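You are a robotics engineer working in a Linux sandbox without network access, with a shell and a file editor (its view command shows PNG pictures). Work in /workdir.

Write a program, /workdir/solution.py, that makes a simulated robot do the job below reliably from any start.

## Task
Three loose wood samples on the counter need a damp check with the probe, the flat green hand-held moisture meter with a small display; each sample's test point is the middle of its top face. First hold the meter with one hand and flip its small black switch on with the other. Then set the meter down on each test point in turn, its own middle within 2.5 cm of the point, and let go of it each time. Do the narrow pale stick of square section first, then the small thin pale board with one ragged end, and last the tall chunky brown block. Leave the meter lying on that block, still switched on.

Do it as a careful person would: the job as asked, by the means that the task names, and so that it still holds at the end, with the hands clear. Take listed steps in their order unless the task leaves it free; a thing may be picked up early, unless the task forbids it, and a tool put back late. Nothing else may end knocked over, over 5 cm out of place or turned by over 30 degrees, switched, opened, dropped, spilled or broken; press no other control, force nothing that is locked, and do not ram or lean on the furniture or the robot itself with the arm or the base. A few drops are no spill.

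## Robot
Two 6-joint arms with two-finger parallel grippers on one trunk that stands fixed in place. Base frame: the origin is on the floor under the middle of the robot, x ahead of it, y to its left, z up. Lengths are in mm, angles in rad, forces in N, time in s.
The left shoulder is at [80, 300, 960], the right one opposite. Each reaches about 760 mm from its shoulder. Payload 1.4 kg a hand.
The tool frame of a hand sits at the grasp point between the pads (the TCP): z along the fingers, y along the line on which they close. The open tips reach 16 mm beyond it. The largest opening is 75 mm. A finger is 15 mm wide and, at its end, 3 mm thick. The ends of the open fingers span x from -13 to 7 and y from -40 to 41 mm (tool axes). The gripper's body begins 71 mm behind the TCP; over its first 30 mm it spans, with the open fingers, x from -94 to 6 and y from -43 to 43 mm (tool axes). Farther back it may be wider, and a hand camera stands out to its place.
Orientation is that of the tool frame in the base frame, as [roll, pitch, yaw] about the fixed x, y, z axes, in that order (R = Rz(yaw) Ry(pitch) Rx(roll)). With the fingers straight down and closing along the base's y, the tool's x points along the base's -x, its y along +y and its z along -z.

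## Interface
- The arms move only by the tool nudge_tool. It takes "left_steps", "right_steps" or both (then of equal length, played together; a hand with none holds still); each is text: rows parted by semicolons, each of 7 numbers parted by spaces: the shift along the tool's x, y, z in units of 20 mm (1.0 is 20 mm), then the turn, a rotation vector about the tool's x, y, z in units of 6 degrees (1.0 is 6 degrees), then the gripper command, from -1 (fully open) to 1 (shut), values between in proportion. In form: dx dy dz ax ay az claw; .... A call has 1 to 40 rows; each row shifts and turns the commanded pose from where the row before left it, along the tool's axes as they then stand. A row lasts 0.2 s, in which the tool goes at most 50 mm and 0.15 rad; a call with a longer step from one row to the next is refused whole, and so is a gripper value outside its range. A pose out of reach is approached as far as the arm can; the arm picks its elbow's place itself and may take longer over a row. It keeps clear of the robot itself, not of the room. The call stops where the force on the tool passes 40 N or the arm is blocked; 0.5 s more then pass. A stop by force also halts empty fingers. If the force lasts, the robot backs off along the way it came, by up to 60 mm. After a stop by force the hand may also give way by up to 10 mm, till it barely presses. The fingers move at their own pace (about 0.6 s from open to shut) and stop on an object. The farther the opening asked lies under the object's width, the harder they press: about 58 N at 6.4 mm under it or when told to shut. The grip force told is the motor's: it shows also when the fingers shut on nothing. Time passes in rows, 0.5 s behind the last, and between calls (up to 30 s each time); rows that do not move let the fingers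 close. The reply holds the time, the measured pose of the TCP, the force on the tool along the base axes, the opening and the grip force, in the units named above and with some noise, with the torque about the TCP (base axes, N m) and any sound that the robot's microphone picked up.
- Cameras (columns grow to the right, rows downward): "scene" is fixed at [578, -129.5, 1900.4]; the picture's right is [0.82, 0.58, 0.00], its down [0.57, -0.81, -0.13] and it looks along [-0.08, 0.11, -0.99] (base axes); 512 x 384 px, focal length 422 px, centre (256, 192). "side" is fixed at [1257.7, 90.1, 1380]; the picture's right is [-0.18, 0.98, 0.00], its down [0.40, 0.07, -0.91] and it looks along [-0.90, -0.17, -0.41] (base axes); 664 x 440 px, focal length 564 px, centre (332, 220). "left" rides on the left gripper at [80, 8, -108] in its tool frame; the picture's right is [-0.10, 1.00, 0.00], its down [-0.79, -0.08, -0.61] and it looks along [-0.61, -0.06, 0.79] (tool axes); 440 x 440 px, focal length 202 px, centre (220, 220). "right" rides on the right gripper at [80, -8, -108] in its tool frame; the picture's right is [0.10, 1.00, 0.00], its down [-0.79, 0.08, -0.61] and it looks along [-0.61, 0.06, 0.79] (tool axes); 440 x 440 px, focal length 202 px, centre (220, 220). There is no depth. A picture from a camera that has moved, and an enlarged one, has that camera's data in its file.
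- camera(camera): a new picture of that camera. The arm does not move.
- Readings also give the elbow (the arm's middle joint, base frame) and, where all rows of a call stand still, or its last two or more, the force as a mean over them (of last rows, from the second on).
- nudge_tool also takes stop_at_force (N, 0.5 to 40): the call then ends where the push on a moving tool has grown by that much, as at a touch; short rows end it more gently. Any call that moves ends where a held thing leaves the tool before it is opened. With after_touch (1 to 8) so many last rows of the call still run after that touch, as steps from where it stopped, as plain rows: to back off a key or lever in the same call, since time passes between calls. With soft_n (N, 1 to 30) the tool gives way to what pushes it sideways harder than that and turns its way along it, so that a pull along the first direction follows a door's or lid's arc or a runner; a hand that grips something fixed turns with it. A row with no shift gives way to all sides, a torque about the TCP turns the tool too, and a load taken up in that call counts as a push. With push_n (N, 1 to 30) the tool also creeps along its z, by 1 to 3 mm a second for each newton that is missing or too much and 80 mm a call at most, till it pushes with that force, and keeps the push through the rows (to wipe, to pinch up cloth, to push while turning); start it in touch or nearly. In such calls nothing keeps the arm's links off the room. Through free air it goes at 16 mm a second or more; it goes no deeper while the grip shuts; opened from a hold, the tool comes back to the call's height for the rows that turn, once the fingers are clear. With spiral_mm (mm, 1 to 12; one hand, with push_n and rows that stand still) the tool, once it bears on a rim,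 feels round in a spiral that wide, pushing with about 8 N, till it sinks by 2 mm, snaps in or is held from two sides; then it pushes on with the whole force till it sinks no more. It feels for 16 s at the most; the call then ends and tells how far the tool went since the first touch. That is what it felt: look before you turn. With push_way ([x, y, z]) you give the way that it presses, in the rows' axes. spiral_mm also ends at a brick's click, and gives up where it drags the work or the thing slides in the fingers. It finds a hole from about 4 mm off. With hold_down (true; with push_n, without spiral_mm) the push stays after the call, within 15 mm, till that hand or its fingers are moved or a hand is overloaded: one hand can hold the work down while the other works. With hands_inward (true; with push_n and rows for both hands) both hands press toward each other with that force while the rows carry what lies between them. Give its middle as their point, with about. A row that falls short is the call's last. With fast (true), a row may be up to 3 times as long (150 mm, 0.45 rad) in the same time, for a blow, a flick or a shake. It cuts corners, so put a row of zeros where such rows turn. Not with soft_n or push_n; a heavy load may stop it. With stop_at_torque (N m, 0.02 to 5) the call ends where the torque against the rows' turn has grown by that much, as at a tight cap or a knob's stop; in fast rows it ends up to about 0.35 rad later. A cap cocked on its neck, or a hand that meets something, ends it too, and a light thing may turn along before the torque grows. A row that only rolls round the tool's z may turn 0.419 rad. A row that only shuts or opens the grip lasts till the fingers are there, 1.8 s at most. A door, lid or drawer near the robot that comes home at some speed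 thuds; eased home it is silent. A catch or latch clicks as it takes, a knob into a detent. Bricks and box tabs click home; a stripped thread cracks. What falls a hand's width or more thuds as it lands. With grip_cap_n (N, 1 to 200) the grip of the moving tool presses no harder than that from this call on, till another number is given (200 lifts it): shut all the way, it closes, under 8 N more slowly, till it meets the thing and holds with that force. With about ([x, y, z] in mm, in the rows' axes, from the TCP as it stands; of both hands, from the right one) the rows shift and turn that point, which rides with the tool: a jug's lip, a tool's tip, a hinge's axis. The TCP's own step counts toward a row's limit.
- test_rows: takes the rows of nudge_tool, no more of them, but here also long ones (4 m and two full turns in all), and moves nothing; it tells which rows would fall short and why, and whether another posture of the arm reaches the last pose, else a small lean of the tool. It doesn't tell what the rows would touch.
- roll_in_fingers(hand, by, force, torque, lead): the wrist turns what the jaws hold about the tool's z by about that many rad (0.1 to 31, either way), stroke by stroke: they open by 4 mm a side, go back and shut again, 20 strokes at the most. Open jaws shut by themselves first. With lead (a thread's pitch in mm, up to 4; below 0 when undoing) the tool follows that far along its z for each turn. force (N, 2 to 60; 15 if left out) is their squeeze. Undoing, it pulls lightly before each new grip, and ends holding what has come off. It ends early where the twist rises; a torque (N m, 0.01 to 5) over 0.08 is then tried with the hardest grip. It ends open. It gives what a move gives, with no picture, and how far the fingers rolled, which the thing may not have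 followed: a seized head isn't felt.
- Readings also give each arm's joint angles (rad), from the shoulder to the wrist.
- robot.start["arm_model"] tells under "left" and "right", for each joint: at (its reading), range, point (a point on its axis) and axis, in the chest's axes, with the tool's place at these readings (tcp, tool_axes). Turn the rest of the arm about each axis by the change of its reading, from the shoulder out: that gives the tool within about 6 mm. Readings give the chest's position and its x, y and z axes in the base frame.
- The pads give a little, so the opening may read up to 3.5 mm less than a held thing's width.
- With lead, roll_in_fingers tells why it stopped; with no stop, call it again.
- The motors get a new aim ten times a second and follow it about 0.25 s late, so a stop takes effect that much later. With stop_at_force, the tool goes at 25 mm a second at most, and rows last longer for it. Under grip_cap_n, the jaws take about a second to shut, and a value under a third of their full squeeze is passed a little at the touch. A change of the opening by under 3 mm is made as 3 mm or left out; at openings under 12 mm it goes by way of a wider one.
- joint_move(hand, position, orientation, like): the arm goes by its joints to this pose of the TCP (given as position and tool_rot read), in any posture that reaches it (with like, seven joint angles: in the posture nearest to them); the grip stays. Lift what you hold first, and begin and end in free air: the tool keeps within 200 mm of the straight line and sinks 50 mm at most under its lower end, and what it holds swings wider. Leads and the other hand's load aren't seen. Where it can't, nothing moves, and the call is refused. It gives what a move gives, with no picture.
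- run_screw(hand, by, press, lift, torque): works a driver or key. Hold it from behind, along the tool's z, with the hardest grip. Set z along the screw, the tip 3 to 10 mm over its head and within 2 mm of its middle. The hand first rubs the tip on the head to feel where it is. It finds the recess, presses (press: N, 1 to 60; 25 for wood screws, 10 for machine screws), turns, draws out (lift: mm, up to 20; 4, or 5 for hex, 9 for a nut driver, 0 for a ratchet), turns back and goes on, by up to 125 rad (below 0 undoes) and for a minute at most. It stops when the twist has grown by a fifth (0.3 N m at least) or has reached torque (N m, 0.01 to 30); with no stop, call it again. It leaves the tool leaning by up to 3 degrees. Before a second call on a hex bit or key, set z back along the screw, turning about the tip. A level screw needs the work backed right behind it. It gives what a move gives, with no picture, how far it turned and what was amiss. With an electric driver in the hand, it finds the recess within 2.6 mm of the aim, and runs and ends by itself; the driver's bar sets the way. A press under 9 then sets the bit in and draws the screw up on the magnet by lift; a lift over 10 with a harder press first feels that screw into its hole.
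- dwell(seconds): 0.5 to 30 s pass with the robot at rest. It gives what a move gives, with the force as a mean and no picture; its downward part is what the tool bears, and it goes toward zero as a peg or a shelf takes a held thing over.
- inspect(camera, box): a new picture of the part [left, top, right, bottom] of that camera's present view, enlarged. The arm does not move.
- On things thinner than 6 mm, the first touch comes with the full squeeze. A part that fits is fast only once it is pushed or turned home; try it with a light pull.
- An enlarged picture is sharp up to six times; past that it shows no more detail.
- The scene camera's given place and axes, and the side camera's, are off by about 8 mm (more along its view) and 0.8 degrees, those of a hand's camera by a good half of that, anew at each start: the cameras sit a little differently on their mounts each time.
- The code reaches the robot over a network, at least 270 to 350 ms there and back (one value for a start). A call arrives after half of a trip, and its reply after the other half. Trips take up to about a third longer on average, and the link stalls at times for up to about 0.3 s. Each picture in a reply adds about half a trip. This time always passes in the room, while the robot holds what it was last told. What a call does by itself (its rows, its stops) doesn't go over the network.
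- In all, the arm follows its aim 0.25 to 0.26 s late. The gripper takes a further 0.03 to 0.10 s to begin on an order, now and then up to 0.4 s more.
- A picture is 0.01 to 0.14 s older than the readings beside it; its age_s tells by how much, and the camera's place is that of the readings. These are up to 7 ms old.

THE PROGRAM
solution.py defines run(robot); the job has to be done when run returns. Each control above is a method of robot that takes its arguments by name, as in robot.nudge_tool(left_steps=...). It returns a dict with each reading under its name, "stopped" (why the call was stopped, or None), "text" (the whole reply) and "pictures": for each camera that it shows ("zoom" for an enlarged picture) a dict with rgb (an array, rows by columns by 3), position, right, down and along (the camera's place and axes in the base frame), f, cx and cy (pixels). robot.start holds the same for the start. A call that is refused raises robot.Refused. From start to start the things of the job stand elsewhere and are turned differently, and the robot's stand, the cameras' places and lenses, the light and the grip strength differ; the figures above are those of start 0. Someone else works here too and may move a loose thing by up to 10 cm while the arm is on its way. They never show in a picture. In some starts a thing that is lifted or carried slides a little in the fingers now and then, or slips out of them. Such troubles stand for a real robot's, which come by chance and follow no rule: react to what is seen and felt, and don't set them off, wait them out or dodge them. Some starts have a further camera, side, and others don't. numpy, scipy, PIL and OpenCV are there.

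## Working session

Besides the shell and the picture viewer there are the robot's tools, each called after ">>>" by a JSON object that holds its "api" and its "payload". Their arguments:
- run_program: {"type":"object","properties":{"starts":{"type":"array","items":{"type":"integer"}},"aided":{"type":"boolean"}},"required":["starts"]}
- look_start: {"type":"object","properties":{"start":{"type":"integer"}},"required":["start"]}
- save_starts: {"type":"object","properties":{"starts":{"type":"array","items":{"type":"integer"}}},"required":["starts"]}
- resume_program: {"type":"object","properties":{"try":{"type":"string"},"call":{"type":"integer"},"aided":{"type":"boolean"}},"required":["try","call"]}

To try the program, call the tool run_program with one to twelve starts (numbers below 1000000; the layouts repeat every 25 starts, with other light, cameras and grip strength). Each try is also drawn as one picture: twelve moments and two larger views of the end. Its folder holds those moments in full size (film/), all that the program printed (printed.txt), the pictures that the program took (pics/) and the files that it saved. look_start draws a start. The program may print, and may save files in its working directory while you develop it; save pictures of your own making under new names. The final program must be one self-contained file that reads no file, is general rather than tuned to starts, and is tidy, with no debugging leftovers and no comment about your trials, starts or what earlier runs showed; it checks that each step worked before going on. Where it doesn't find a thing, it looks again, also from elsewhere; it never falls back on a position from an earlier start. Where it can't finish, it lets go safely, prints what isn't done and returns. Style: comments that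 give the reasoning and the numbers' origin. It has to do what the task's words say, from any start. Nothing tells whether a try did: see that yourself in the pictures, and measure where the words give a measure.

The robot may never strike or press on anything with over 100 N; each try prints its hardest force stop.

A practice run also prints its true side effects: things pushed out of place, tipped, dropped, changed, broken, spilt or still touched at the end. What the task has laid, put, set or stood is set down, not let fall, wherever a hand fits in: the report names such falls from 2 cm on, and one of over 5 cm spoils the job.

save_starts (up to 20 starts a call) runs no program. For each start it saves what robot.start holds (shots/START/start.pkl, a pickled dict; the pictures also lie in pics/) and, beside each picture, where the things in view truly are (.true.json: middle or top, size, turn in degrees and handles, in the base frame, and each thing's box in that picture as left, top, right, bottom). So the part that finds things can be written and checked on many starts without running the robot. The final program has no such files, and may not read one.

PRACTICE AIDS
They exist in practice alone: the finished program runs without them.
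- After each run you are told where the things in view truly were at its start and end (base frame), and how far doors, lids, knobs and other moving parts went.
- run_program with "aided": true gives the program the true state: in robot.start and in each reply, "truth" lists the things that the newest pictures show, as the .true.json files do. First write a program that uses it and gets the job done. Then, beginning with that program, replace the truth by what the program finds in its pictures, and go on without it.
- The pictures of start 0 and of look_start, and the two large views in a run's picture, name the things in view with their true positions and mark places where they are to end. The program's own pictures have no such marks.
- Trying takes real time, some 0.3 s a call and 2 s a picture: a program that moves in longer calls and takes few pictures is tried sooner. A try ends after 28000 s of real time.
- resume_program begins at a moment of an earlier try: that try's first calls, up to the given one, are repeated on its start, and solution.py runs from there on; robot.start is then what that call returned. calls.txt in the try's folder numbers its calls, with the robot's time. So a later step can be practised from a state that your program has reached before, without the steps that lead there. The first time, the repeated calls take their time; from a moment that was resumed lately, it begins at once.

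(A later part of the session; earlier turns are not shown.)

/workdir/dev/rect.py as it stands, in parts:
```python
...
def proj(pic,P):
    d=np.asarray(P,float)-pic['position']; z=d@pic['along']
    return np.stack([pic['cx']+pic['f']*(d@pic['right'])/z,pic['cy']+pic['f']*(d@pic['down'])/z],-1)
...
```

View /workdir/dev/t.png

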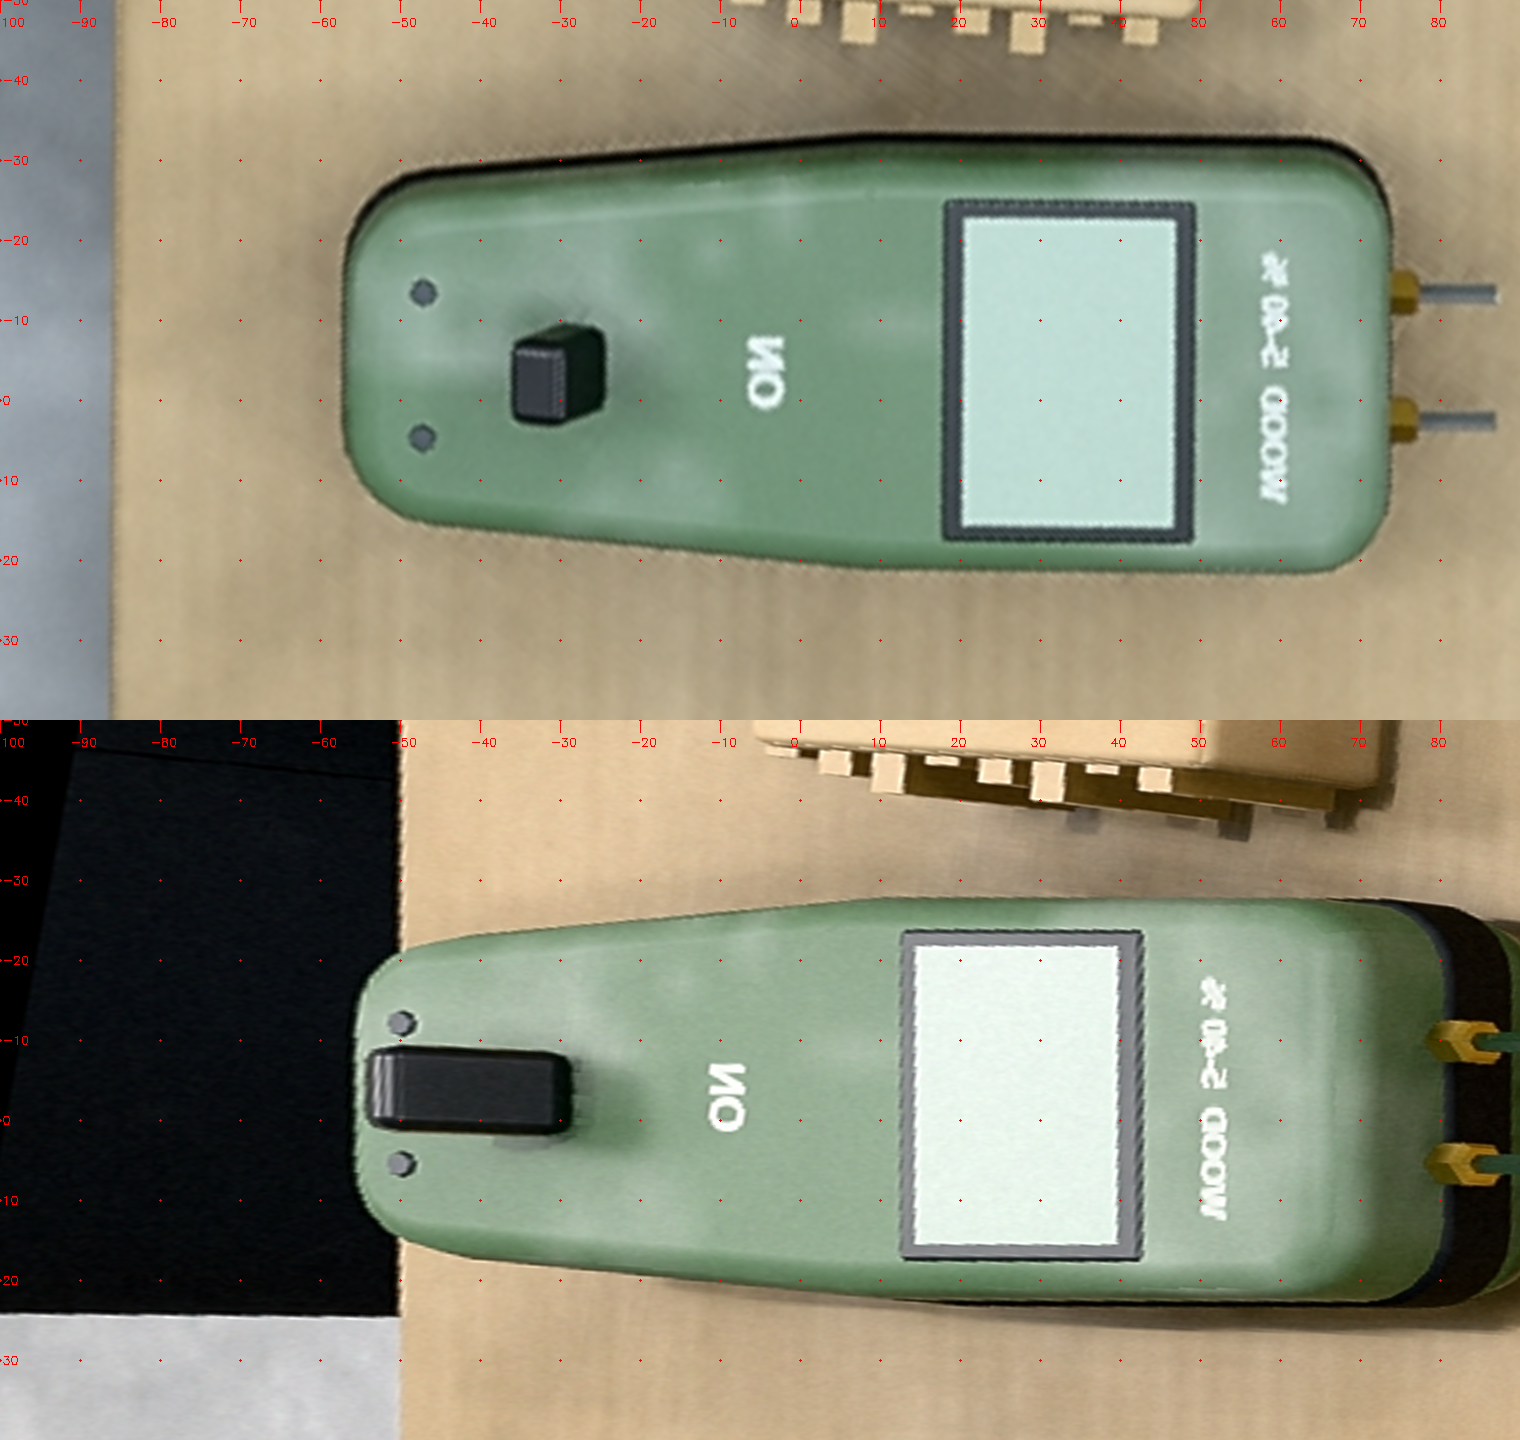

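View /workdir/dev/t2.png

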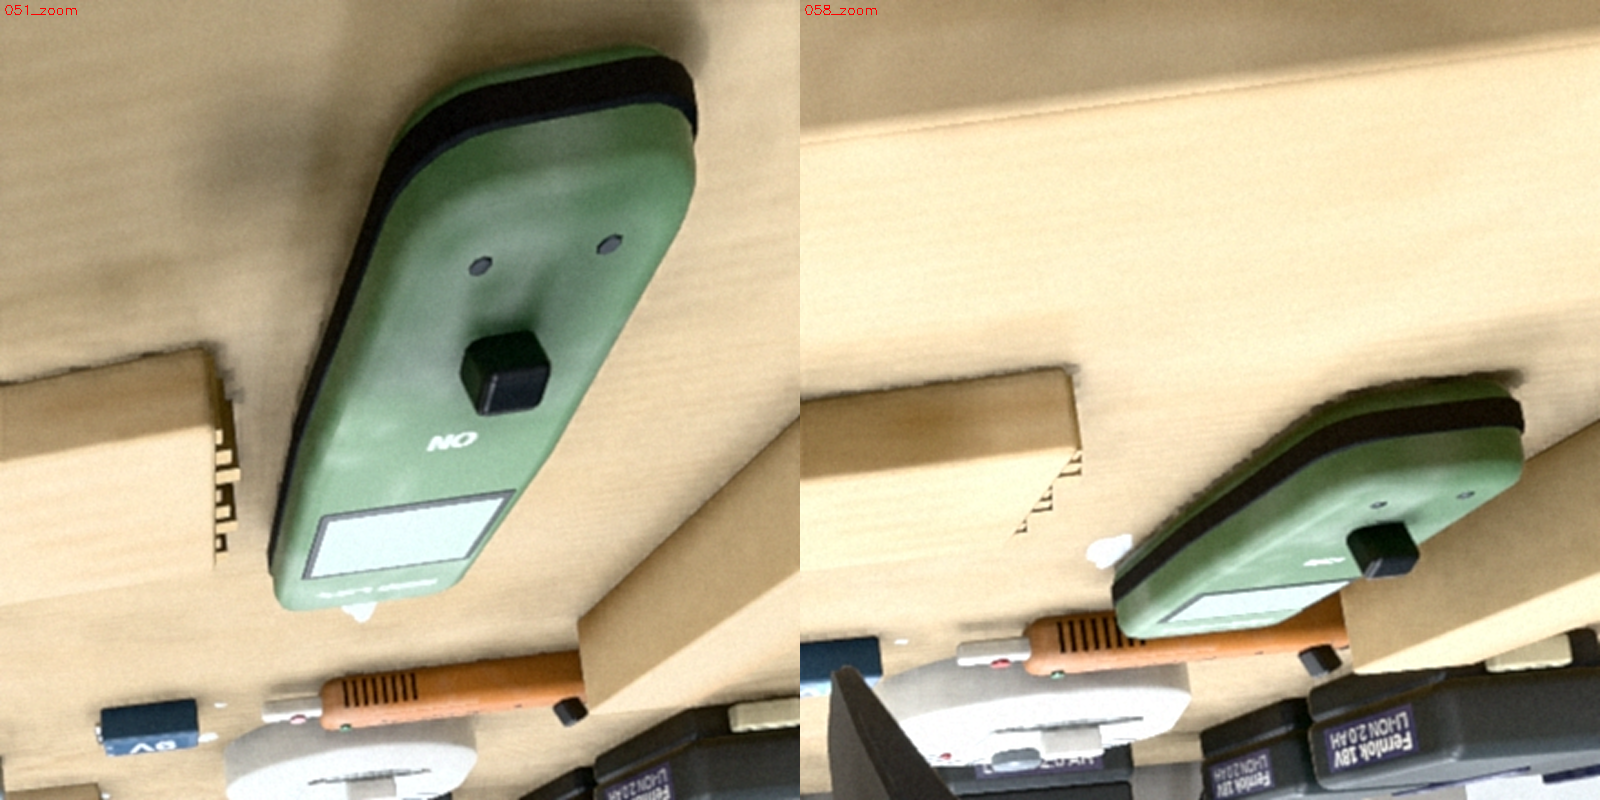

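```bash
cd /workdir; cat > dev/col.py <<'E'
import pickle,glob,numpy as np,cv2
ims=[]
for s in (0,3,4,7,8,10,13,18,19,23):
    d=pickle.load(open(f'shots/{s}/start.pkl','rb'))
    import json
    row=[]
    for c in ('scene','side'):
        t=[t for t in json.load(open(f'shots/{s}/pics/000_{c}.true.json'))['things'] if t['name']=='moisture meter']
        im=d['pictures'][c]['rgb']
        if not t: row+= [np.zeros((150,150,3),np.uint8)]*2; continue
        b=t[0]['box']; u,v=(b[0]+b[2])//2,(b[1]+b[3])//2
        im=cv2.getRectSubPix(im,(100,100),(float(u),float(v))); im=cv2.resize(im,(150,150))
        f=cv2.GaussianBlur(im.astype(np.float32),(0,0),1)
        g=(f[...,1]-np.maximum(f[...,0],f[...,2]))/(f[...,1]+30)
        row+=[im[:,:,::-1],cv2.applyColorMap(np.clip(128+g*800,0,255).astype(np.uint8),cv2.COLORMAP_JET)]
        m=g>0.05; print(s,c,np.median(f[m],0),np.percentile(g[m],[20,50,80]).round(2),m.sum())
    ims.append(np.hstack(row))
cv2.imwrite('dev/t.png',np.hstack([np.vstack(ims[:5]),np.vstack(ims[5:])]))
E
python3 dev/col.py
```

```text
0 scene [125.72493 154.405   131.72635] [0.07 0.1  0.13] 2123
0 side [150.57262 170.1177  147.46515] [0.07 0.09 0.11] 3583
3 scene [121.51375  142.8736   117.908745] [0.07 0.11 0.14] 3299
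3 side [114.95818 137.06139 117.42656] [0.08 0.11 0.14] 4899
4 scene [151.01486 183.78589 152.84503] [0.07 0.12 0.16] 2971
4 side [174.19211 210.23404 181.74063] [0.08 0.11 0.14] 4654
7 scene [149.92067 181.30829 148.63002] [0.08 0.13 0.17] 2621
7 side [134.99902 151.81493 123.76849] [0.07 0.09 0.1 ] 3504
8 scene [129.90508 162.72348 145.10143] [0.07 0.09 0.11] 1651
8 side [ 96.46697 128.80444 107.99982] [0.08 0.13 0.16] 4281
10 scene [118.74809 148.4527  121.13205] [0.08 0.12 0.17] 3183
10 side [108.847    136.60695  101.867004] [0.1  0.13 0.17] 4632
13 scene [128.53937 154.59973 131.4739 ] [0.08 0.11 0.13] 2776
13 side [120.18841 146.84326 118.51629] [0.08 0.12 0.15] 4741
18 scene [121.3173  147.20053 127.68638] [0.07 0.09 0.11] 891
18 side [ 87.16112  113.04327   97.042694] [0.08 0.12 0.16] 4062
19 scene [168.40234 194.45407 149.36194] [0.07 0.1  0.12] 2378
19 side [156.32346 178.19748 137.33498] [0.06 0.09 0.11] 1910
23 scene [111.98678 141.66133 117.95648] [0.08 0.12 0.15] 3109
23 side [101.37474 131.21597 105.6165 ] [0.1  0.14 0.19] 4123
```

View /workdir/dev/t.png

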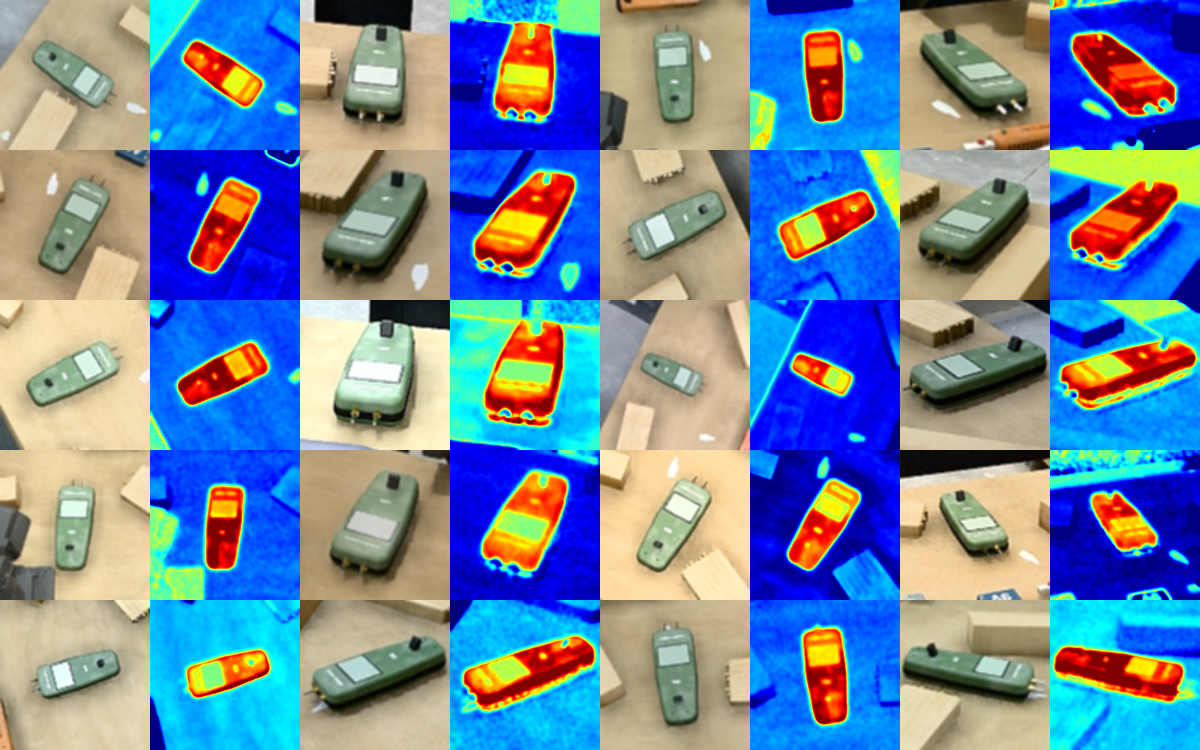

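```bash
cd /workdir; cat > dev/core.py <<'E'
import pickle
import cv2
import numpy as np
from scipy.spatial.transform import Rotation

DEG = np.pi / 180
HANDS = ("left", "right")
COUNTER_Z = 900.0


def pose(place=(0, 0, 0), turn=(0, 0, 0)):
    T = np.eye(4)
    T[:3, :3] = Rotation.from_rotvec(np.array(turn, float)).as_matrix()
    T[:3, 3] = place
    return T


def flat(x, y, z, yaw):
    return pose((x, y, z), (0, 0, yaw))


def apply(T, points):
    return np.asarray(points, float) @ np.swapaxes(T[..., :3, :3], -1, -2) + T[..., None, :3, 3]


def shifted(T, by):
    return pose(by) @ T


def rotvec(T):
    return Rotation.from_matrix(T[:3, :3]).as_rotvec()


def yaw_of(T):
    return np.arctan2(T[1, 0], T[0, 0])


inv = np.linalg.inv


def tilted(tilt):
    return pose(turn=(0, np.pi - tilt, 0))


# ---------------------------------------------------------------- kinematics
BASE = {"left": np.array([60.0, 300.0, 960.0]), "right": np.array([60.0, -300.0, 960.0])}
SHOULDER, UPPER, FORE, FORE_BEND, WRIST = 20.0, 264.0, 252.2, 0.2404, 74.1
WRIST_IN_TOOL = np.array([-44.0, 0.0, -166.2])
JOINT_MIN = np.array([-2.5, -1.536, 0.035, -1.536, -1.536, -2.06])
JOINT_MAX = np.array([2.5, 2.059, 3.054, 1.536, 1.536, 2.06])


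def joints_for(hand, T):
    R = T[..., :3, :3]
    w = T[..., :3, 3] + R @ WRIST_IN_TOOL - BASE[hand]
    swing = np.arctan2(w[..., 1], w[..., 0])
    out = np.stack([np.cos(swing), np.sin(swing), 0 * swing], -1)
    side = np.stack([-np.sin(swing), np.cos(swing), 0 * swing], -1)
    z = R[..., 2]
    pitch = np.arctan2((z * out).sum(-1), z[..., 2]) % (2 * np.pi)
    pitch = np.where(pitch > 1.6 * np.pi, pitch - 2 * np.pi, pitch)
    wave = np.arcsin(np.clip((z * side).sum(-1), -1, 1))
    under = np.cos(pitch)[..., None] * out - np.sin(pitch)[..., None] * np.array([0, 0, 1.0])
    roll = np.arctan2(-(R[..., 1] * under).sum(-1), (R[..., 0] * under).sum(-1))
    r = np.hypot(w[..., 0], w[..., 1]) - SHOULDER - WRIST * np.sin(pitch)
    h = w[..., 2] - WRIST * np.cos(pitch)
    span = np.hypot(r, h)
    bend = np.arccos(np.clip((span ** 2 - UPPER ** 2 - FORE ** 2) / (2 * UPPER * FORE), -1, 1))
    lean = np.arctan2(r, h) - np.arctan2(FORE * np.sin(bend), UPPER + FORE * np.cos(bend))
    elbow = bend + FORE_BEND
    return np.stack([swing, lean, elbow, pitch - lean - elbow, wave, roll], -1), span


def tool_at(hand, q):
    swing, lean, elbow, nod, wave, roll = q
    T = (pose(BASE[hand], (0, 0, swing)) @ pose((SHOULDER, 0, 0), (0, lean, 0))
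         @ pose((0, 0, UPPER), (0, elbow, 0))
         @ pose((-FORE * np.sin(FORE_BEND), 0, FORE * np.cos(FORE_BEND)), (0, nod, 0))
         @ pose((0, 0, WRIST), (-wave, 0, 0)) @ pose(turn=(0, 0, roll)))
    return T @ pose(-WRIST_IN_TOOL)


def slack(hand, T):
    q, span = joints_for(hand, T)
    room = np.minimum(q - JOINT_MIN, JOINT_MAX - q).min(-1)
    return np.minimum(UPPER + FORE - span, 100 * room)


# ---------------------------------------------------------------- vision
class View:
    def __init__(self, picture, T=None):
        self.rgb = picture["rgb"]
        self.f, self.centre = picture["f"], np.array([picture["cx"], picture["cy"]]) - 0.5
        self.T = np.eye(4)
        axes = np.array([picture[k] for k in ("right", "down", "along")]).T
        self.T[:3, :3] = Rotation.from_matrix(axes).as_matrix()
        self.T[:3, 3] = picture["position"]
        if T is not None:
            self.T = T
        soft = cv2.GaussianBlur(self.rgb.astype(np.float32), (0, 0), 1.0)
        r, g, b = cv2.split(soft)
        self.green = (g - np.maximum(r, b)) / (g + 30)
        self.bright = np.log(soft.mean(2) + 20)
        self.hidden = np.zeros(g.shape, np.uint8)

    def local(self, points):
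        return (np.asarray(points, float) - self.T[:3, 3]) @ self.T[:3, :3]

    def project(self, points):
        c = self.local(points)
        return self.centre + self.f * c[..., :2] / np.maximum(c[..., 2:], 5.0)

    def on_plane(self, pixels, z):
        d = (np.asarray(pixels, float) - self.centre) / self.f
        rays = np.concatenate([d, np.ones_like(d[..., :1])], -1) @ self.T[:3, :3].T
        return self.T[:3, 3] + rays * (z - self.T[2, 3]) / rays[..., 2:]

    def free(self, pixels):
        return sample(self.hidden, pixels, 255) == 0


def sample(image, pixels, outside=None):
    uv = np.asarray(pixels, np.float32)
    grid = uv.reshape(-1, uv.shape[-2], 2)
    border = dict(borderMode=cv2.BORDER_REPLICATE) if outside is None else dict(borderValue=(outside,) * 4)
    return cv2.remap(image, grid, None, cv2.INTER_LINEAR, **border).reshape(uv.shape[:-1] + image.shape[2:])


def meter_ring(inset, z, m):
    pts = []
    rear, front = m['rr'] - inset, m['rf'] - inset
    for a in np.linspace(np.pi, np.pi / 2 + 0.08, 6):
        pts.append((m['x0'] + m['rr'] + rear * np.cos(a), m['w0'] - m['rr'] + rear * np.sin(a), z))
    pts.append((m['xk'], m['w1'] - inset, z))
    for a in np.linspace(np.pi / 2, 0, 6):
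        pts.append((m['x1'] - m['rf'] + front * np.cos(a), m['w1'] - m['rf'] + front * np.sin(a), z))
    pts = np.array(pts)
    return np.vstack([pts, pts[::-1] * (1, -1, 1)])

M = dict(x0=-72., x1=58., w0=21.3, w1=26., xk=-6., rr=11., rf=9., zb=13.5, fil=5., d0=5.5, d1=31.7, dw=19., dz=24.5, H=24.)
def build(m):
    global SHELL, DISPLAY
    SHELL = np.vstack([meter_ring(0, m['zb'], m)] + [meter_ring(m['fil'] * (1 - np.cos(a)), m['H'] - m['fil'] * (1 - np.sin(a)), m) for a in np.linspace(0, np.pi / 2, 4)])
    DISPLAY = np.array([(m['d0'], -m['dw'], m['dz']), (m['d1'], -m['dw'], m['dz']), (m['d1'], m['dw'], m['dz']), (m['d0'], m['dw'], m['dz'])])
build(M)


def along(view, T, starts, ends, spacing=5.0):
    a, b = view.project(apply(T, starts)), view.project(apply(T, ends))
    length = np.minimum(np.linalg.norm(b - a, axis=1), 2000)
    marks = np.r_[0, np.cumsum(length)]
    s = np.arange(spacing / 2, marks[-1], spacing)
    k = np.searchsorted(marks, s, "right") - 1
    share = ((s - marks[k]) / length[k])[:, None]
    way = (b - a)[k] / np.linalg.norm(b - a, axis=1)[k, None]
    return starts[k] + share * (ends - starts)[k], way[:, ::-1] * (1, -1)


def outline(view, T, vertices):
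    ring = vertices[cv2.convexHull(view.project(apply(T, vertices)).astype(np.float32), returnPoints=False)[:, 0]]
    return along(view, T, ring, np.roll(ring, -1, 0))


def meter_edges(view, T):
    yield (*outline(view, T, SHELL), lambda px: -np.gradient(np.clip(sample(view.green, px), -0.03, 0.10), axis=1) / 0.13)
    eye = apply(inv(T), [view.T[:3, 3]])[0] - DISPLAY.mean(0)
    if eye[2] > 0.12 * np.linalg.norm(eye):
        yield (*outline(view, T, DISPLAY), lambda px: -np.gradient(sample(view.bright, px), axis=1) / 0.8)


def find_steps(view, T, edges, reach):
    found = []
    for points, normals, contrast in edges(view, T):
        px = view.project(apply(T, points))
        keep = view.free(px + 2 * normals) & view.free(px - 2 * normals) if len(px) else []
        if not np.any(keep):
            continue
        points, normals, px = points[keep], normals[keep], px[keep]
        offsets = np.arange(-np.ceil(reach) - 2, np.ceil(reach) + 2.5)
        step = contrast(px[:, None] + offsets[None, :, None] * normals[:, None])
        weighed = step * np.exp(-0.5 * (offsets / reach) ** 2)
        k = 2 + weighed[:, 2:-2].argmax(1)
        rows = np.arange(len(k))[:, None]
        near = np.maximum(step[rows, k[:, None] + np.arange(-2, 3)], 0) + 1e-6
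        offset = offsets[k] + near ** 2 @ np.arange(-2, 3) / (near ** 2).sum(1)
        found.append((points, normals, px + offset[:, None] * normals, np.clip(near.sum(1) / 0.4, 0, 1)))
    return [np.concatenate(part) for part in zip(*found)]


def fit(view, guess, edges, doubt, reaches, start=None):
    """doubt: 6 standard deviations (shift, turn) in the thing's own axes."""
    T = guess if start is None else start
    per_mm = view.f / np.linalg.norm(view.local(T[:3, 3]))
    prior = 1 / np.square(doubt)
    for reach in reaches:
        reach = max(reach * per_mm, 2.5)
        steps = find_steps(view, T, edges, reach)
        if not steps:
            return T, 0.0, None
        points, normals, seen, strength = steps
        for _ in range(3):
            c = view.local(apply(T, points))
            miss = ((seen - view.project(apply(T, points))) * normals).sum(1)
            pull = view.f / c[:, 2:] * np.c_[normals, -(normals * c[:, :2]).sum(1) / c[:, 2]]
            pull = pull @ view.T[:3, :3].T @ T[:3, :3]
            J = np.c_[pull, np.cross(points, pull)]
            scale = max(reach / 3, 1.0)
            weight = strength / (1 + (miss / scale) ** 2) ** 2 / (8 * scale ** 2)
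            off = inv(guess) @ T
            H = J.T @ (J * weight[:, None]) + np.diag(prior)
            d = np.linalg.solve(H, J.T @ (weight * miss) - prior * np.r_[off[:3, 3], rotvec(off)])
            T = T @ pose(d[:3], d[3:])
    good = np.mean(strength * (np.abs(miss) < max(2.0, 0.8 * per_mm)))
    return T, good, dict(sd=np.sqrt(np.diag(inv(H))), seen=seen, miss=miss, strength=strength)


def green_patch(view):
    mask = cv2.morphologyEx((view.green > 0.045).astype(np.uint8), cv2.MORPH_OPEN, np.ones((3, 3)))
    count, labels, stats, _ = cv2.connectedComponentsWithStats(mask)
    if count < 2:
        return None
    return cv2.convexHull(cv2.findNonZero((labels == 1 + stats[1:, 4].argmax()).astype(np.uint8)))


def centred(view, T, patch):
    seen = cv2.moments(patch)
    for _ in range(4):
        mask = np.zeros_like(view.hidden)
        cv2.fillConvexPoly(mask, cv2.convexHull(np.round(view.project(apply(T, SHELL))).astype(np.int32)), 1)
        drawn = cv2.moments(mask, True)
        if drawn["m00"] < 20:
            break
        depth = view.local(T[:3, 3])[2]
        move = [(seen[k] / seen["m00"] - drawn[k] / drawn["m00"]) * depth / view.f for k in ("m10", "m01")]
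        T = shifted(T, view.T[:3, :2] @ move)
    return T


def draw(view, T, edges, info=None, k=2):
    im = cv2.resize(view.rgb[:, :, ::-1].copy(), None, fx=k, fy=k, interpolation=cv2.INTER_CUBIC)
    im[cv2.resize(view.hidden, None, fx=k, fy=k) > 0, 0] = 160
    for points, normals, _ in edges(view, T):
        for u in view.project(apply(T, points)):
            cv2.circle(im, tuple(int(round((x + .5) * k - .5)) for x in u), 1, (0, 0, 255), -1)
    if info:
        for u, s in zip(info['seen'], info['strength']):
            if s > 0.5: cv2.circle(im, tuple(int(round((x + .5) * k - .5)) for x in u), 1, (255, 255, 0), -1)
    return im
E
cat > dev/t1.py <<'E'
from core import *
import glob
d=pickle.load(open('/workdir/shots/0/start.pkl','rb'))
L=pickle.load(open('/workdir/runs/004_start0/log.pkl','rb'))
for e in L[:14:2]:
    T=np.eye(4);T[:3,3],T[:3,:3]=e['pose']['left']
    q,s=joints_for('left',T); print(q.round(3),e['q']['left'],np.abs(tool_at('left',q)-T).max().round(4))
ims=[]
for e in L[12:]:
    if e['cam']=='side': continue
    t={t['name']:t for t in e['truth']}['moisture meter']
    G=flat(*t['centre'][:2],900,(t['yaw']+90)*DEG)
    v=View(e['pic'])
    S=centred(v,G,green_patch(v))
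    T,good,info=fit(v,G,meter_edges,[20,20,20,.1,.1,.1],(10,6,4,2,1.5,1),S)
    D=inv(G)@T
    print(e['cam'],round(v.f),D[:3,3].round(1),(rotvec(D)/DEG).round(1),round(good,2),(info['sd']*[1,1,1,57,57,57]).round(1))
    if v.f>300: ims.append(cv2.resize(draw(v,T,meter_edges,info),(760,760)))
cv2.imwrite('t.png',np.vstack([np.hstack(ims[:2]),np.hstack(ims[3:5])]))
E
cd dev; python3 t1.py
```

```text
[-7.000e-03 -6.650e-01  2.014e+00  7.500e-01  5.000e-03  1.000e-03] [0.01, -0.665, 0.0, 2.012, 0.752, 1.581, 0.002] 0.0
[-0.107  0.345  1.122  0.873 -0.765  0.589] [0.106, 0.344, 0.0, 1.126, 0.871, 0.806, -0.588] 0.0
[-0.142  0.134  1.528  0.673 -0.746  1.957] [0.141, 0.134, 0.0, 1.529, 0.67, 0.826, -1.957] 0.0
[-0.464 -0.041  2.1   -0.491  0.461  0.01 ] [0.464, -0.042, 0.0, 2.1, -0.49, 2.032, -0.009] 0.0
[-0.115  0.344  1.125  0.87  -0.761  0.595] [0.115, 0.344, 0.0, 1.124, 0.871, 0.81, -0.595] 0.0
[-0.144  0.146  1.51   0.689 -0.741  1.96 ] [0.145, 0.145, 0.0, 1.51, 0.688, 0.831, -1.958] 0.0
[-0.532  0.922  0.24   1.561  0.21  -0.257] [0.532, 0.901, 0.0, 0.283, 1.539, 1.78, 0.258] 0.0282
left 202 [  1.   10.3 -10.6] [0.4 1.4 0.6] 0.89 [5.7 1.8 4.5 4.3 2.7 1.4]
left 718 [ 5.4  8.  -5.1] [0.8 1.  0.3] 0.91 [1.2 0.4 0.9 0.8 0.4 0.3]
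left 202 [ 3.9  8.5 -6.7] [0.5 1.4 0.7] 0.99 [2.5 1.1 2.3 3.1 1.8 0.8]
left 515 [ 6.9  7.9 -9.8] [1.4 0.2 1.4] 0.94 [0.8 0.4 0.7 1.  0.5 0.2]
left 202 [ 7.7  6.2 -0.7] [0.5 1.3 0.9] 0.99 [2.5 1.  1.7 2.7 1.5 0.8]
left 454 [ 6.8  6.1 -0. ] [0.8 1.2 0.9] 1.0 [0.8 0.3 0.5 0.9 0.5 0.2]
left 202 [4.1 5.6 1.2] [0.7 1.4 1.1] 0.93 [2.8 1.5 1.7 1.9 1.  0.9]
left 462 [6.2 5.2 2.1] [1.1 1.6 1.2] 0.87 [1.  0.5 0.6 0.7 0.3 0.3]
left 202 [-8.3  7.  -8. ] [ 1.9  2.4 -0.2] 0.68 [13.4  8.7  4.4  3.5  1.7  4.1]
left 650 [-0.5  5.7  5. ] [1.4 1.2 1.1] 0.8 [5.7 3.  1.5 0.8 0.4 1.1]
scene 1119 [15.6 -5.8  8.8] [-0.1 -1.6  0.7] 1.0 [1.3 2.2 7.  3.5 3.3 0.9]
```

View /workdir/dev/t.png

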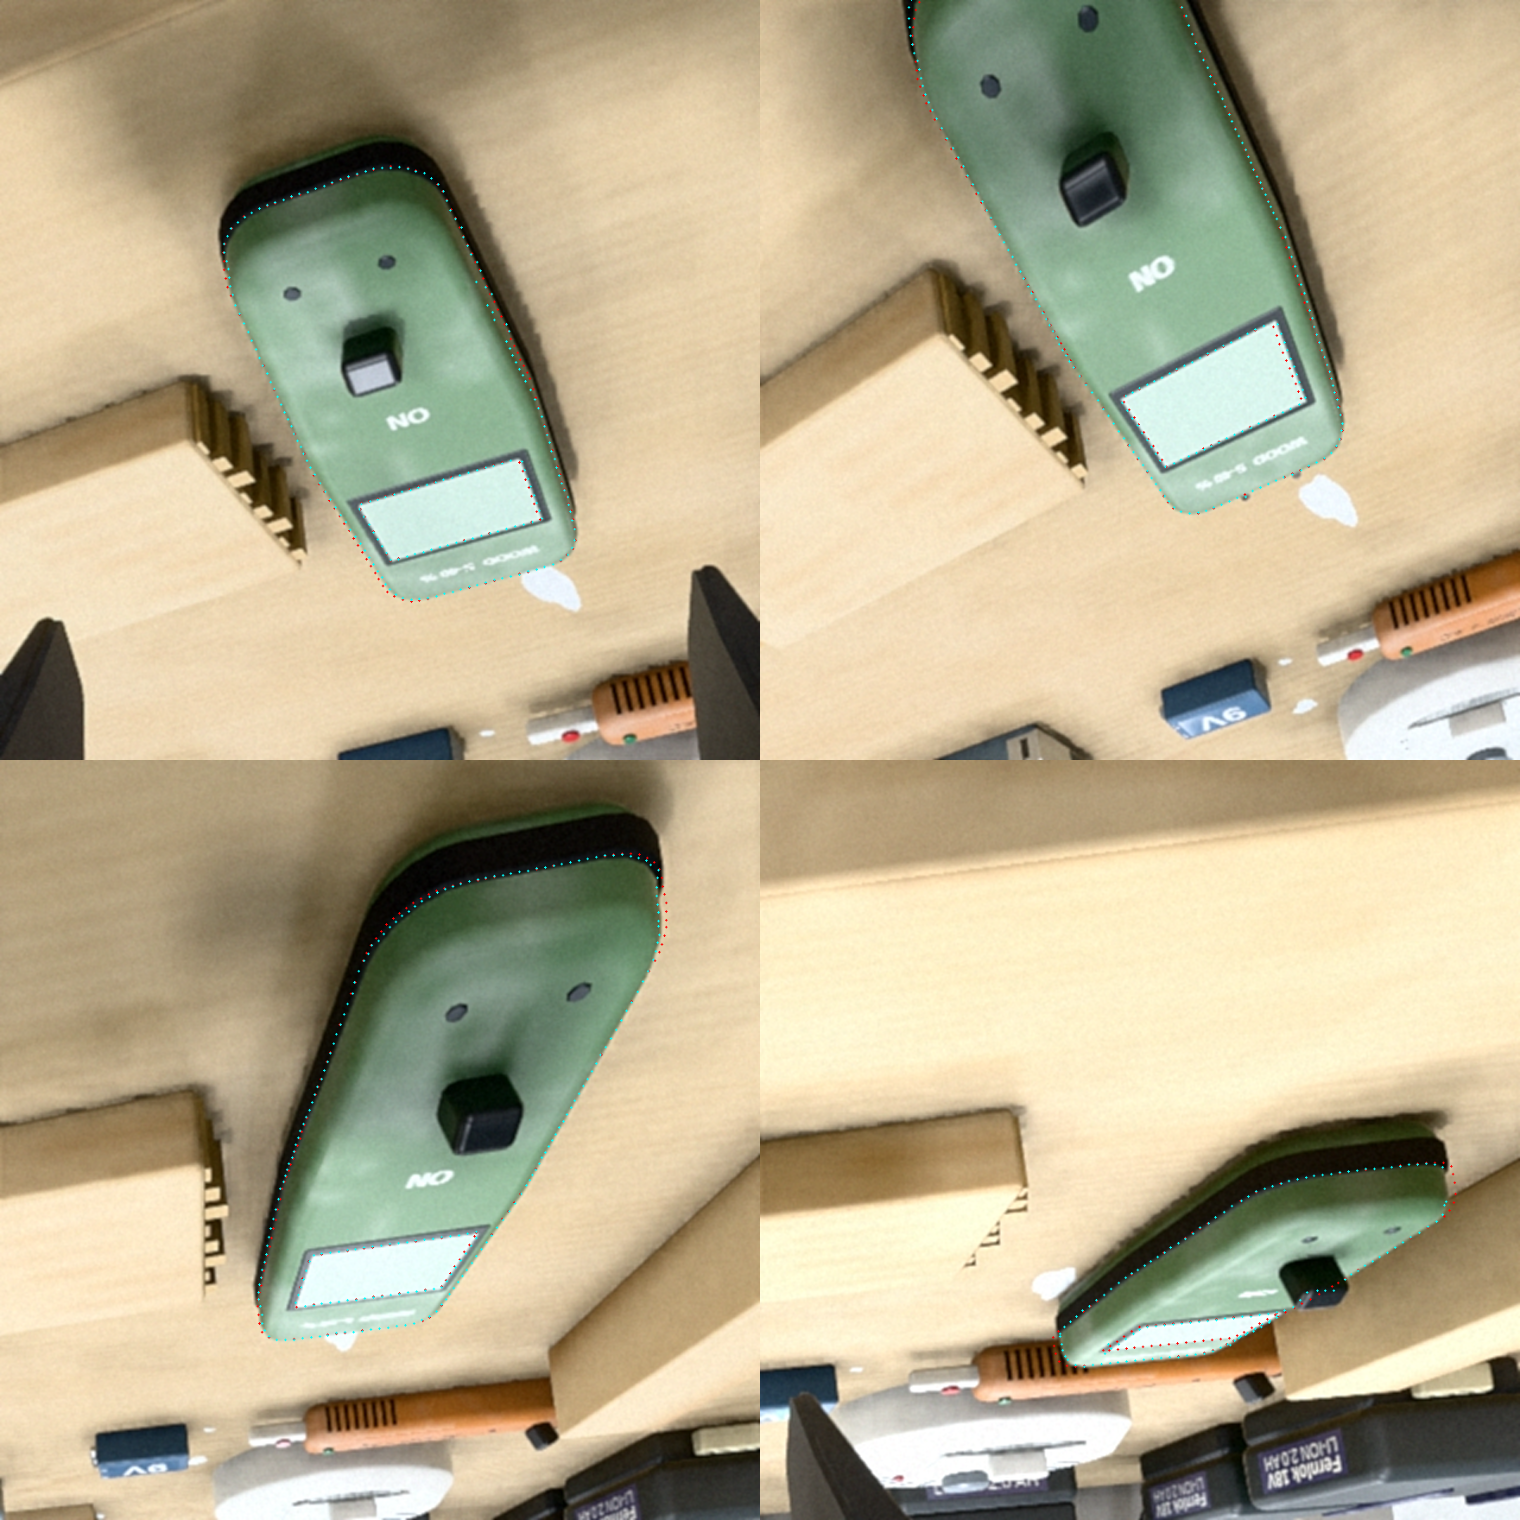

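```bash
cd /workdir; cat > dev/motion.py <<'E'


CAMERA_IN_TOOL = {}


class Rig:
    def __init__(self, robot):
        self.robot, self.reading = robot, robot.start
        self.aim = {h: self.tool(h) for h in HANDS}
        self.claw = {h: -1.0 for h in HANDS}
        self.cams = {n: View(p) for n, p in robot.start["pictures"].items()}
        self.mount = {h: inv(self.tool(h)) @ self.cams[h].T for h in HANDS}
        self.log = []

    def tool(self, hand):
        T = pose(self.reading[hand + "_position"])
        T[:3, :3] = Rotation.from_euler("xyz", self.reading[hand + "_tool_rot"]).as_matrix()
        return T

    def width(self, hand):
        return self.reading[hand + "_gripper_width"]

    def force(self, hand):
        return np.array(self.reading[hand + "_ft_force"])

    def path(self, hand, goal, step, straight):
        start = self.aim[hand]
        change = inv(start) @ goal
        n = int(np.ceil(max(np.linalg.norm(change[:3, 3]) / step, np.linalg.norm(rotvec(change)) / (step * 0.004), 0.5)))
        if straight:
            return [start @ pose(change[:3, 3] * s, rotvec(change) * s) for s in np.arange(1, n + 1) / n]
        a, b = joints_for(hand, start)[0], joints_for(hand, goal)[0]
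        return [tool_at(hand, a + (b - a) * s) for s in np.arange(1, n + 1) / n]

    def play(self, paths, **options):
        n = max(map(len, paths.values()))
        steps = {}
        for hand, path in paths.items():
            path = [self.aim[hand]] + path + path[-1:] * (n - len(path))
            rows = [inv(a) @ b for a, b in zip(path, path[1:])]
            steps[hand + "_steps"] = ";".join(" ".join("%.4f" % v for v in (*r[:3, 3] / 20, *rotvec(r) / (6 * DEG), self.claw[hand])) for r in rows)
        self.reading = self.robot.nudge_tool(**steps, **options)
        for hand, path in paths.items():
            short = [v for k, v in self.reading.items() if k.startswith(hand + " hand out of reach")]
            self.aim[hand] = self.tool(hand) if short or self.reading["stopped"] else path[-1]
            D = self.tool(hand) @ inv(path[-1]); 
            print(f"{self.reading['time_s']:6.1f} {hand:5s} to", path[-1][:3, 3].round(1), 'err', (self.tool(hand) - path[-1])[:3, 3].round(1), (rotvec(D) / DEG).round(1), 'F', self.force(hand), 'w', self.width(hand), self.reading[hand + '_gripper_force'], self.reading['stopped'] or '', short or '', {k: v for k, v in self.reading.items() if 'sound' in k or 'heard' in k} or '')
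        return self.reading["stopped"]

    def move(self, hand, goal, step=20, straight=True, **options):
        return self.play({hand: self.path(hand, goal, step, straight)}, **options)

    def settle(self, hand, goal, within=1.0, tries=3):
        for _ in range(tries):
            left = inv(self.tool(hand)) @ goal
            if np.linalg.norm(left[:3, 3]) < within and np.linalg.norm(rotvec(left)) < 1 * DEG:
                break
            self.move(hand, self.aim[hand] @ left, 5)
        print('        left over', (self.tool(hand) - goal)[:3, 3].round(1))

    def jaws(self, hand, width, **options):
        self.claw[hand] = 1 - 2 * width / 75
        self.play({hand: [self.aim[hand]] * 2}, **options)

    def look(self, name, points=None, margin=15, tag=''):
        whole = self.cams[name]
        if name in HANDS:
            whole.T = self.tool(name) @ self.mount[name]
        if points is None:
            reply = self.robot.camera(camera=name); picture = reply["pictures"][name]
        else:
            size = np.array(whole.rgb.shape[1::-1])
            px = whole.project(points)
            pad = margin * whole.f / max(np.median(whole.local(points)[:, 2]), 50)
            low, high = np.clip(px.min(0) - pad, 0, size), np.clip(px.max(0) + pad, 0, size)
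            half = size / 2 * np.clip(((high - low) / size).max(), 1 / 6, 1)
            middle = np.clip((low + high) / 2, half, size - half)
            reply = self.robot.inspect(camera=name, box=[int(v) for v in (*middle - half, *middle + half)]); picture = reply["pictures"]["zoom"]
        self.log.append(dict(tag=tag, cam=name, pic=picture, truth=reply.get('truth'), tool={h: self.tool(h) for h in HANDS}, width={h: self.width(h) for h in HANDS}, T=whole.T.copy()))
        self.tr = {t['name']: t for t in reply.get('truth', [])}
        return View(picture, whole.T.copy())

    def save(self):
        pickle.dump(self.log, open('log.pkl', 'wb'))

def true_meter(T):
    t = T['moisture meter']
    return flat(*t['centre'][:2], t['centre'][2] - 12, (t['yaw'] + 90) * DEG)
def show(name, D):
    print('   ', name, D[:3, 3].round(1), (rotvec(D) / DEG).round(1))
E
cat > dev/e2.py <<'E'

def run(robot):
    g = Rig(robot)
    try: work(g)
    finally: g.save()
def see(g, hand, G, tag, coarse=True):
    v = g.look(hand, apply(G, SHELL), 15, tag)
    S = centred(v, G, green_patch(v)) if coarse else G
    T, good, info = fit(v, G, meter_edges, [20, 20, 20, .07, .07, .07], (10, 6, 4, 2, 1.5, 1), S)
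    cv2.imwrite(f'd_{len(g.log):02d}_{tag}.png', draw(v, T, meter_edges, info))
    show(f'{tag} good {good:.2f} change', inv(G) @ T)
    if 'moisture meter' in g.tr:
        show('  vs truth', inv(true_meter(g.tr)) @ T); print('     tilt', g.tr['moisture meter']['tilt'], 'switch', g.tr.get('meter switch', {}).get('now'))
    return T
def work(g):
    g.play({h: g.path(h, shifted(g.aim[h], (0, 0, 100)), 20, True) for h in HANDS})
    g.play({h: g.path(h, pose((g.aim[h][0,3]+10, s * 310, 1040)) @ tilted(20 * DEG), 20, False) for h, s in zip(HANDS, (1, -1))})
    for h in HANDS: g.look(h, apply(g.tool(h), [(0, -40, 16), (0, 40, 16)]), 12, 'tips')
    park = {h: pose((300, s * 330, 1100)) @ tilted(55 * DEG) for h, s in zip(HANDS, (1, -1))}
    g.play({h: g.path(h, park[h], 25, False) for h in HANDS})
    g.look('scene', tag='scene')
    G = true_meter(g.tr)
    grip = pose((20, 0, 17)) @ tilted(40 * DEG)
    g.move('left', shifted(G @ grip, (-40, 0, 90)), 25, False)
    G = see(g, 'left', G, 'far')
    g.move('left', shifted(G @ grip, (-15, 0, 40)))
    g.settle('left', shifted(G @ grip, (-15, 0, 40)))
    G = see(g, 'left', G, 'near')
    g.move('left', g.aim['left'] @ inv(g.tool('left')) @ G @ grip, 10)
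    g.settle('left', G @ grip)
    G = see(g, 'left', G, 'at', False)
    g.look('left')
    g.jaws('left', 0)
    G = see(g, 'left', G, 'shut', False)
    held = inv(g.tool('left')) @ G
    g.move('left', shifted(g.aim['left'], (-20, 0, 70)))
    G = see(g, 'left', g.tool('left') @ held, 'lifted', False)
    held = inv(g.tool('left')) @ G
    g.move('left', flat(500, 40, 1000, -30 * DEG) @ inv(held), 20, False)
    G = see(g, 'left', g.tool('left') @ held, 'offered', False)
    g.look('scene', apply(G, SHELL), 60)
    d = 20 * DEG
    R = np.eye(4); R[:3, :3] = np.array([(1, 0, 0), (0, -np.sin(d), -np.cos(d)), (0, np.cos(d), -np.sin(d))]).T
    def finger(x, y, z): return pose((x, y, z)) @ R @ pose((0, 0, -16))
    g.claw['right'] = 1
    g.move('right', G @ finger(-65, -50, 60), 25, False)
    g.look('right')
    G = see(g, 'right', G, 'flipfar')
    g.move('right', g.aim['right'] @ inv(g.tool('right')) @ G @ finger(-65, -10, 48), 10); g.settle('right', G @ finger(-65, -10, 48))
    G = see(g, 'right', G, 'flipnear', False)
    g.move('right', g.aim['right'] @ inv(g.tool('right')) @ G @ finger(-62, 8, 30), 10); g.settle('right', G @ finger(-62, 8, 30))
    G = see(g, 'right', G, 'flipat', False)
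    g.look('left', apply(G, [(-60, -30, 20), (-60, 30, 45)]), 10)
    g.look('side', apply(G, SHELL), 100); g.look('scene', apply(G, SHELL), 100)
    for i in range(12):
        g.move('right', g.aim['right'] @ pose((3, 0, 0)), 3)
        print('   left', g.tool('left')[:3, 3], g.force('left'))
        if i % 2: g.look('right', apply(G, [(-70, 0, 20), (-30, 0, 45)]), 10)
        else: g.look('left', apply(G, [(-60, -30, 20), (-60, 30, 45)]), 10)
        now = g.tr.get('meter switch', {}).get('now'); print('   switch', now)
        if now and now > 45: break
    g.move('right', shifted(g.aim['right'] @ pose((-10, 0, -50)), (0, 0, 10)))
    G = see(g, 'right', G, 'after', False)
    g.look('scene', apply(G, SHELL), 30); g.look('left', apply(G, SHELL), 10)
E
cat dev/core.py dev/motion.py dev/e2.py > solution.py
```

```text
(no output)
```

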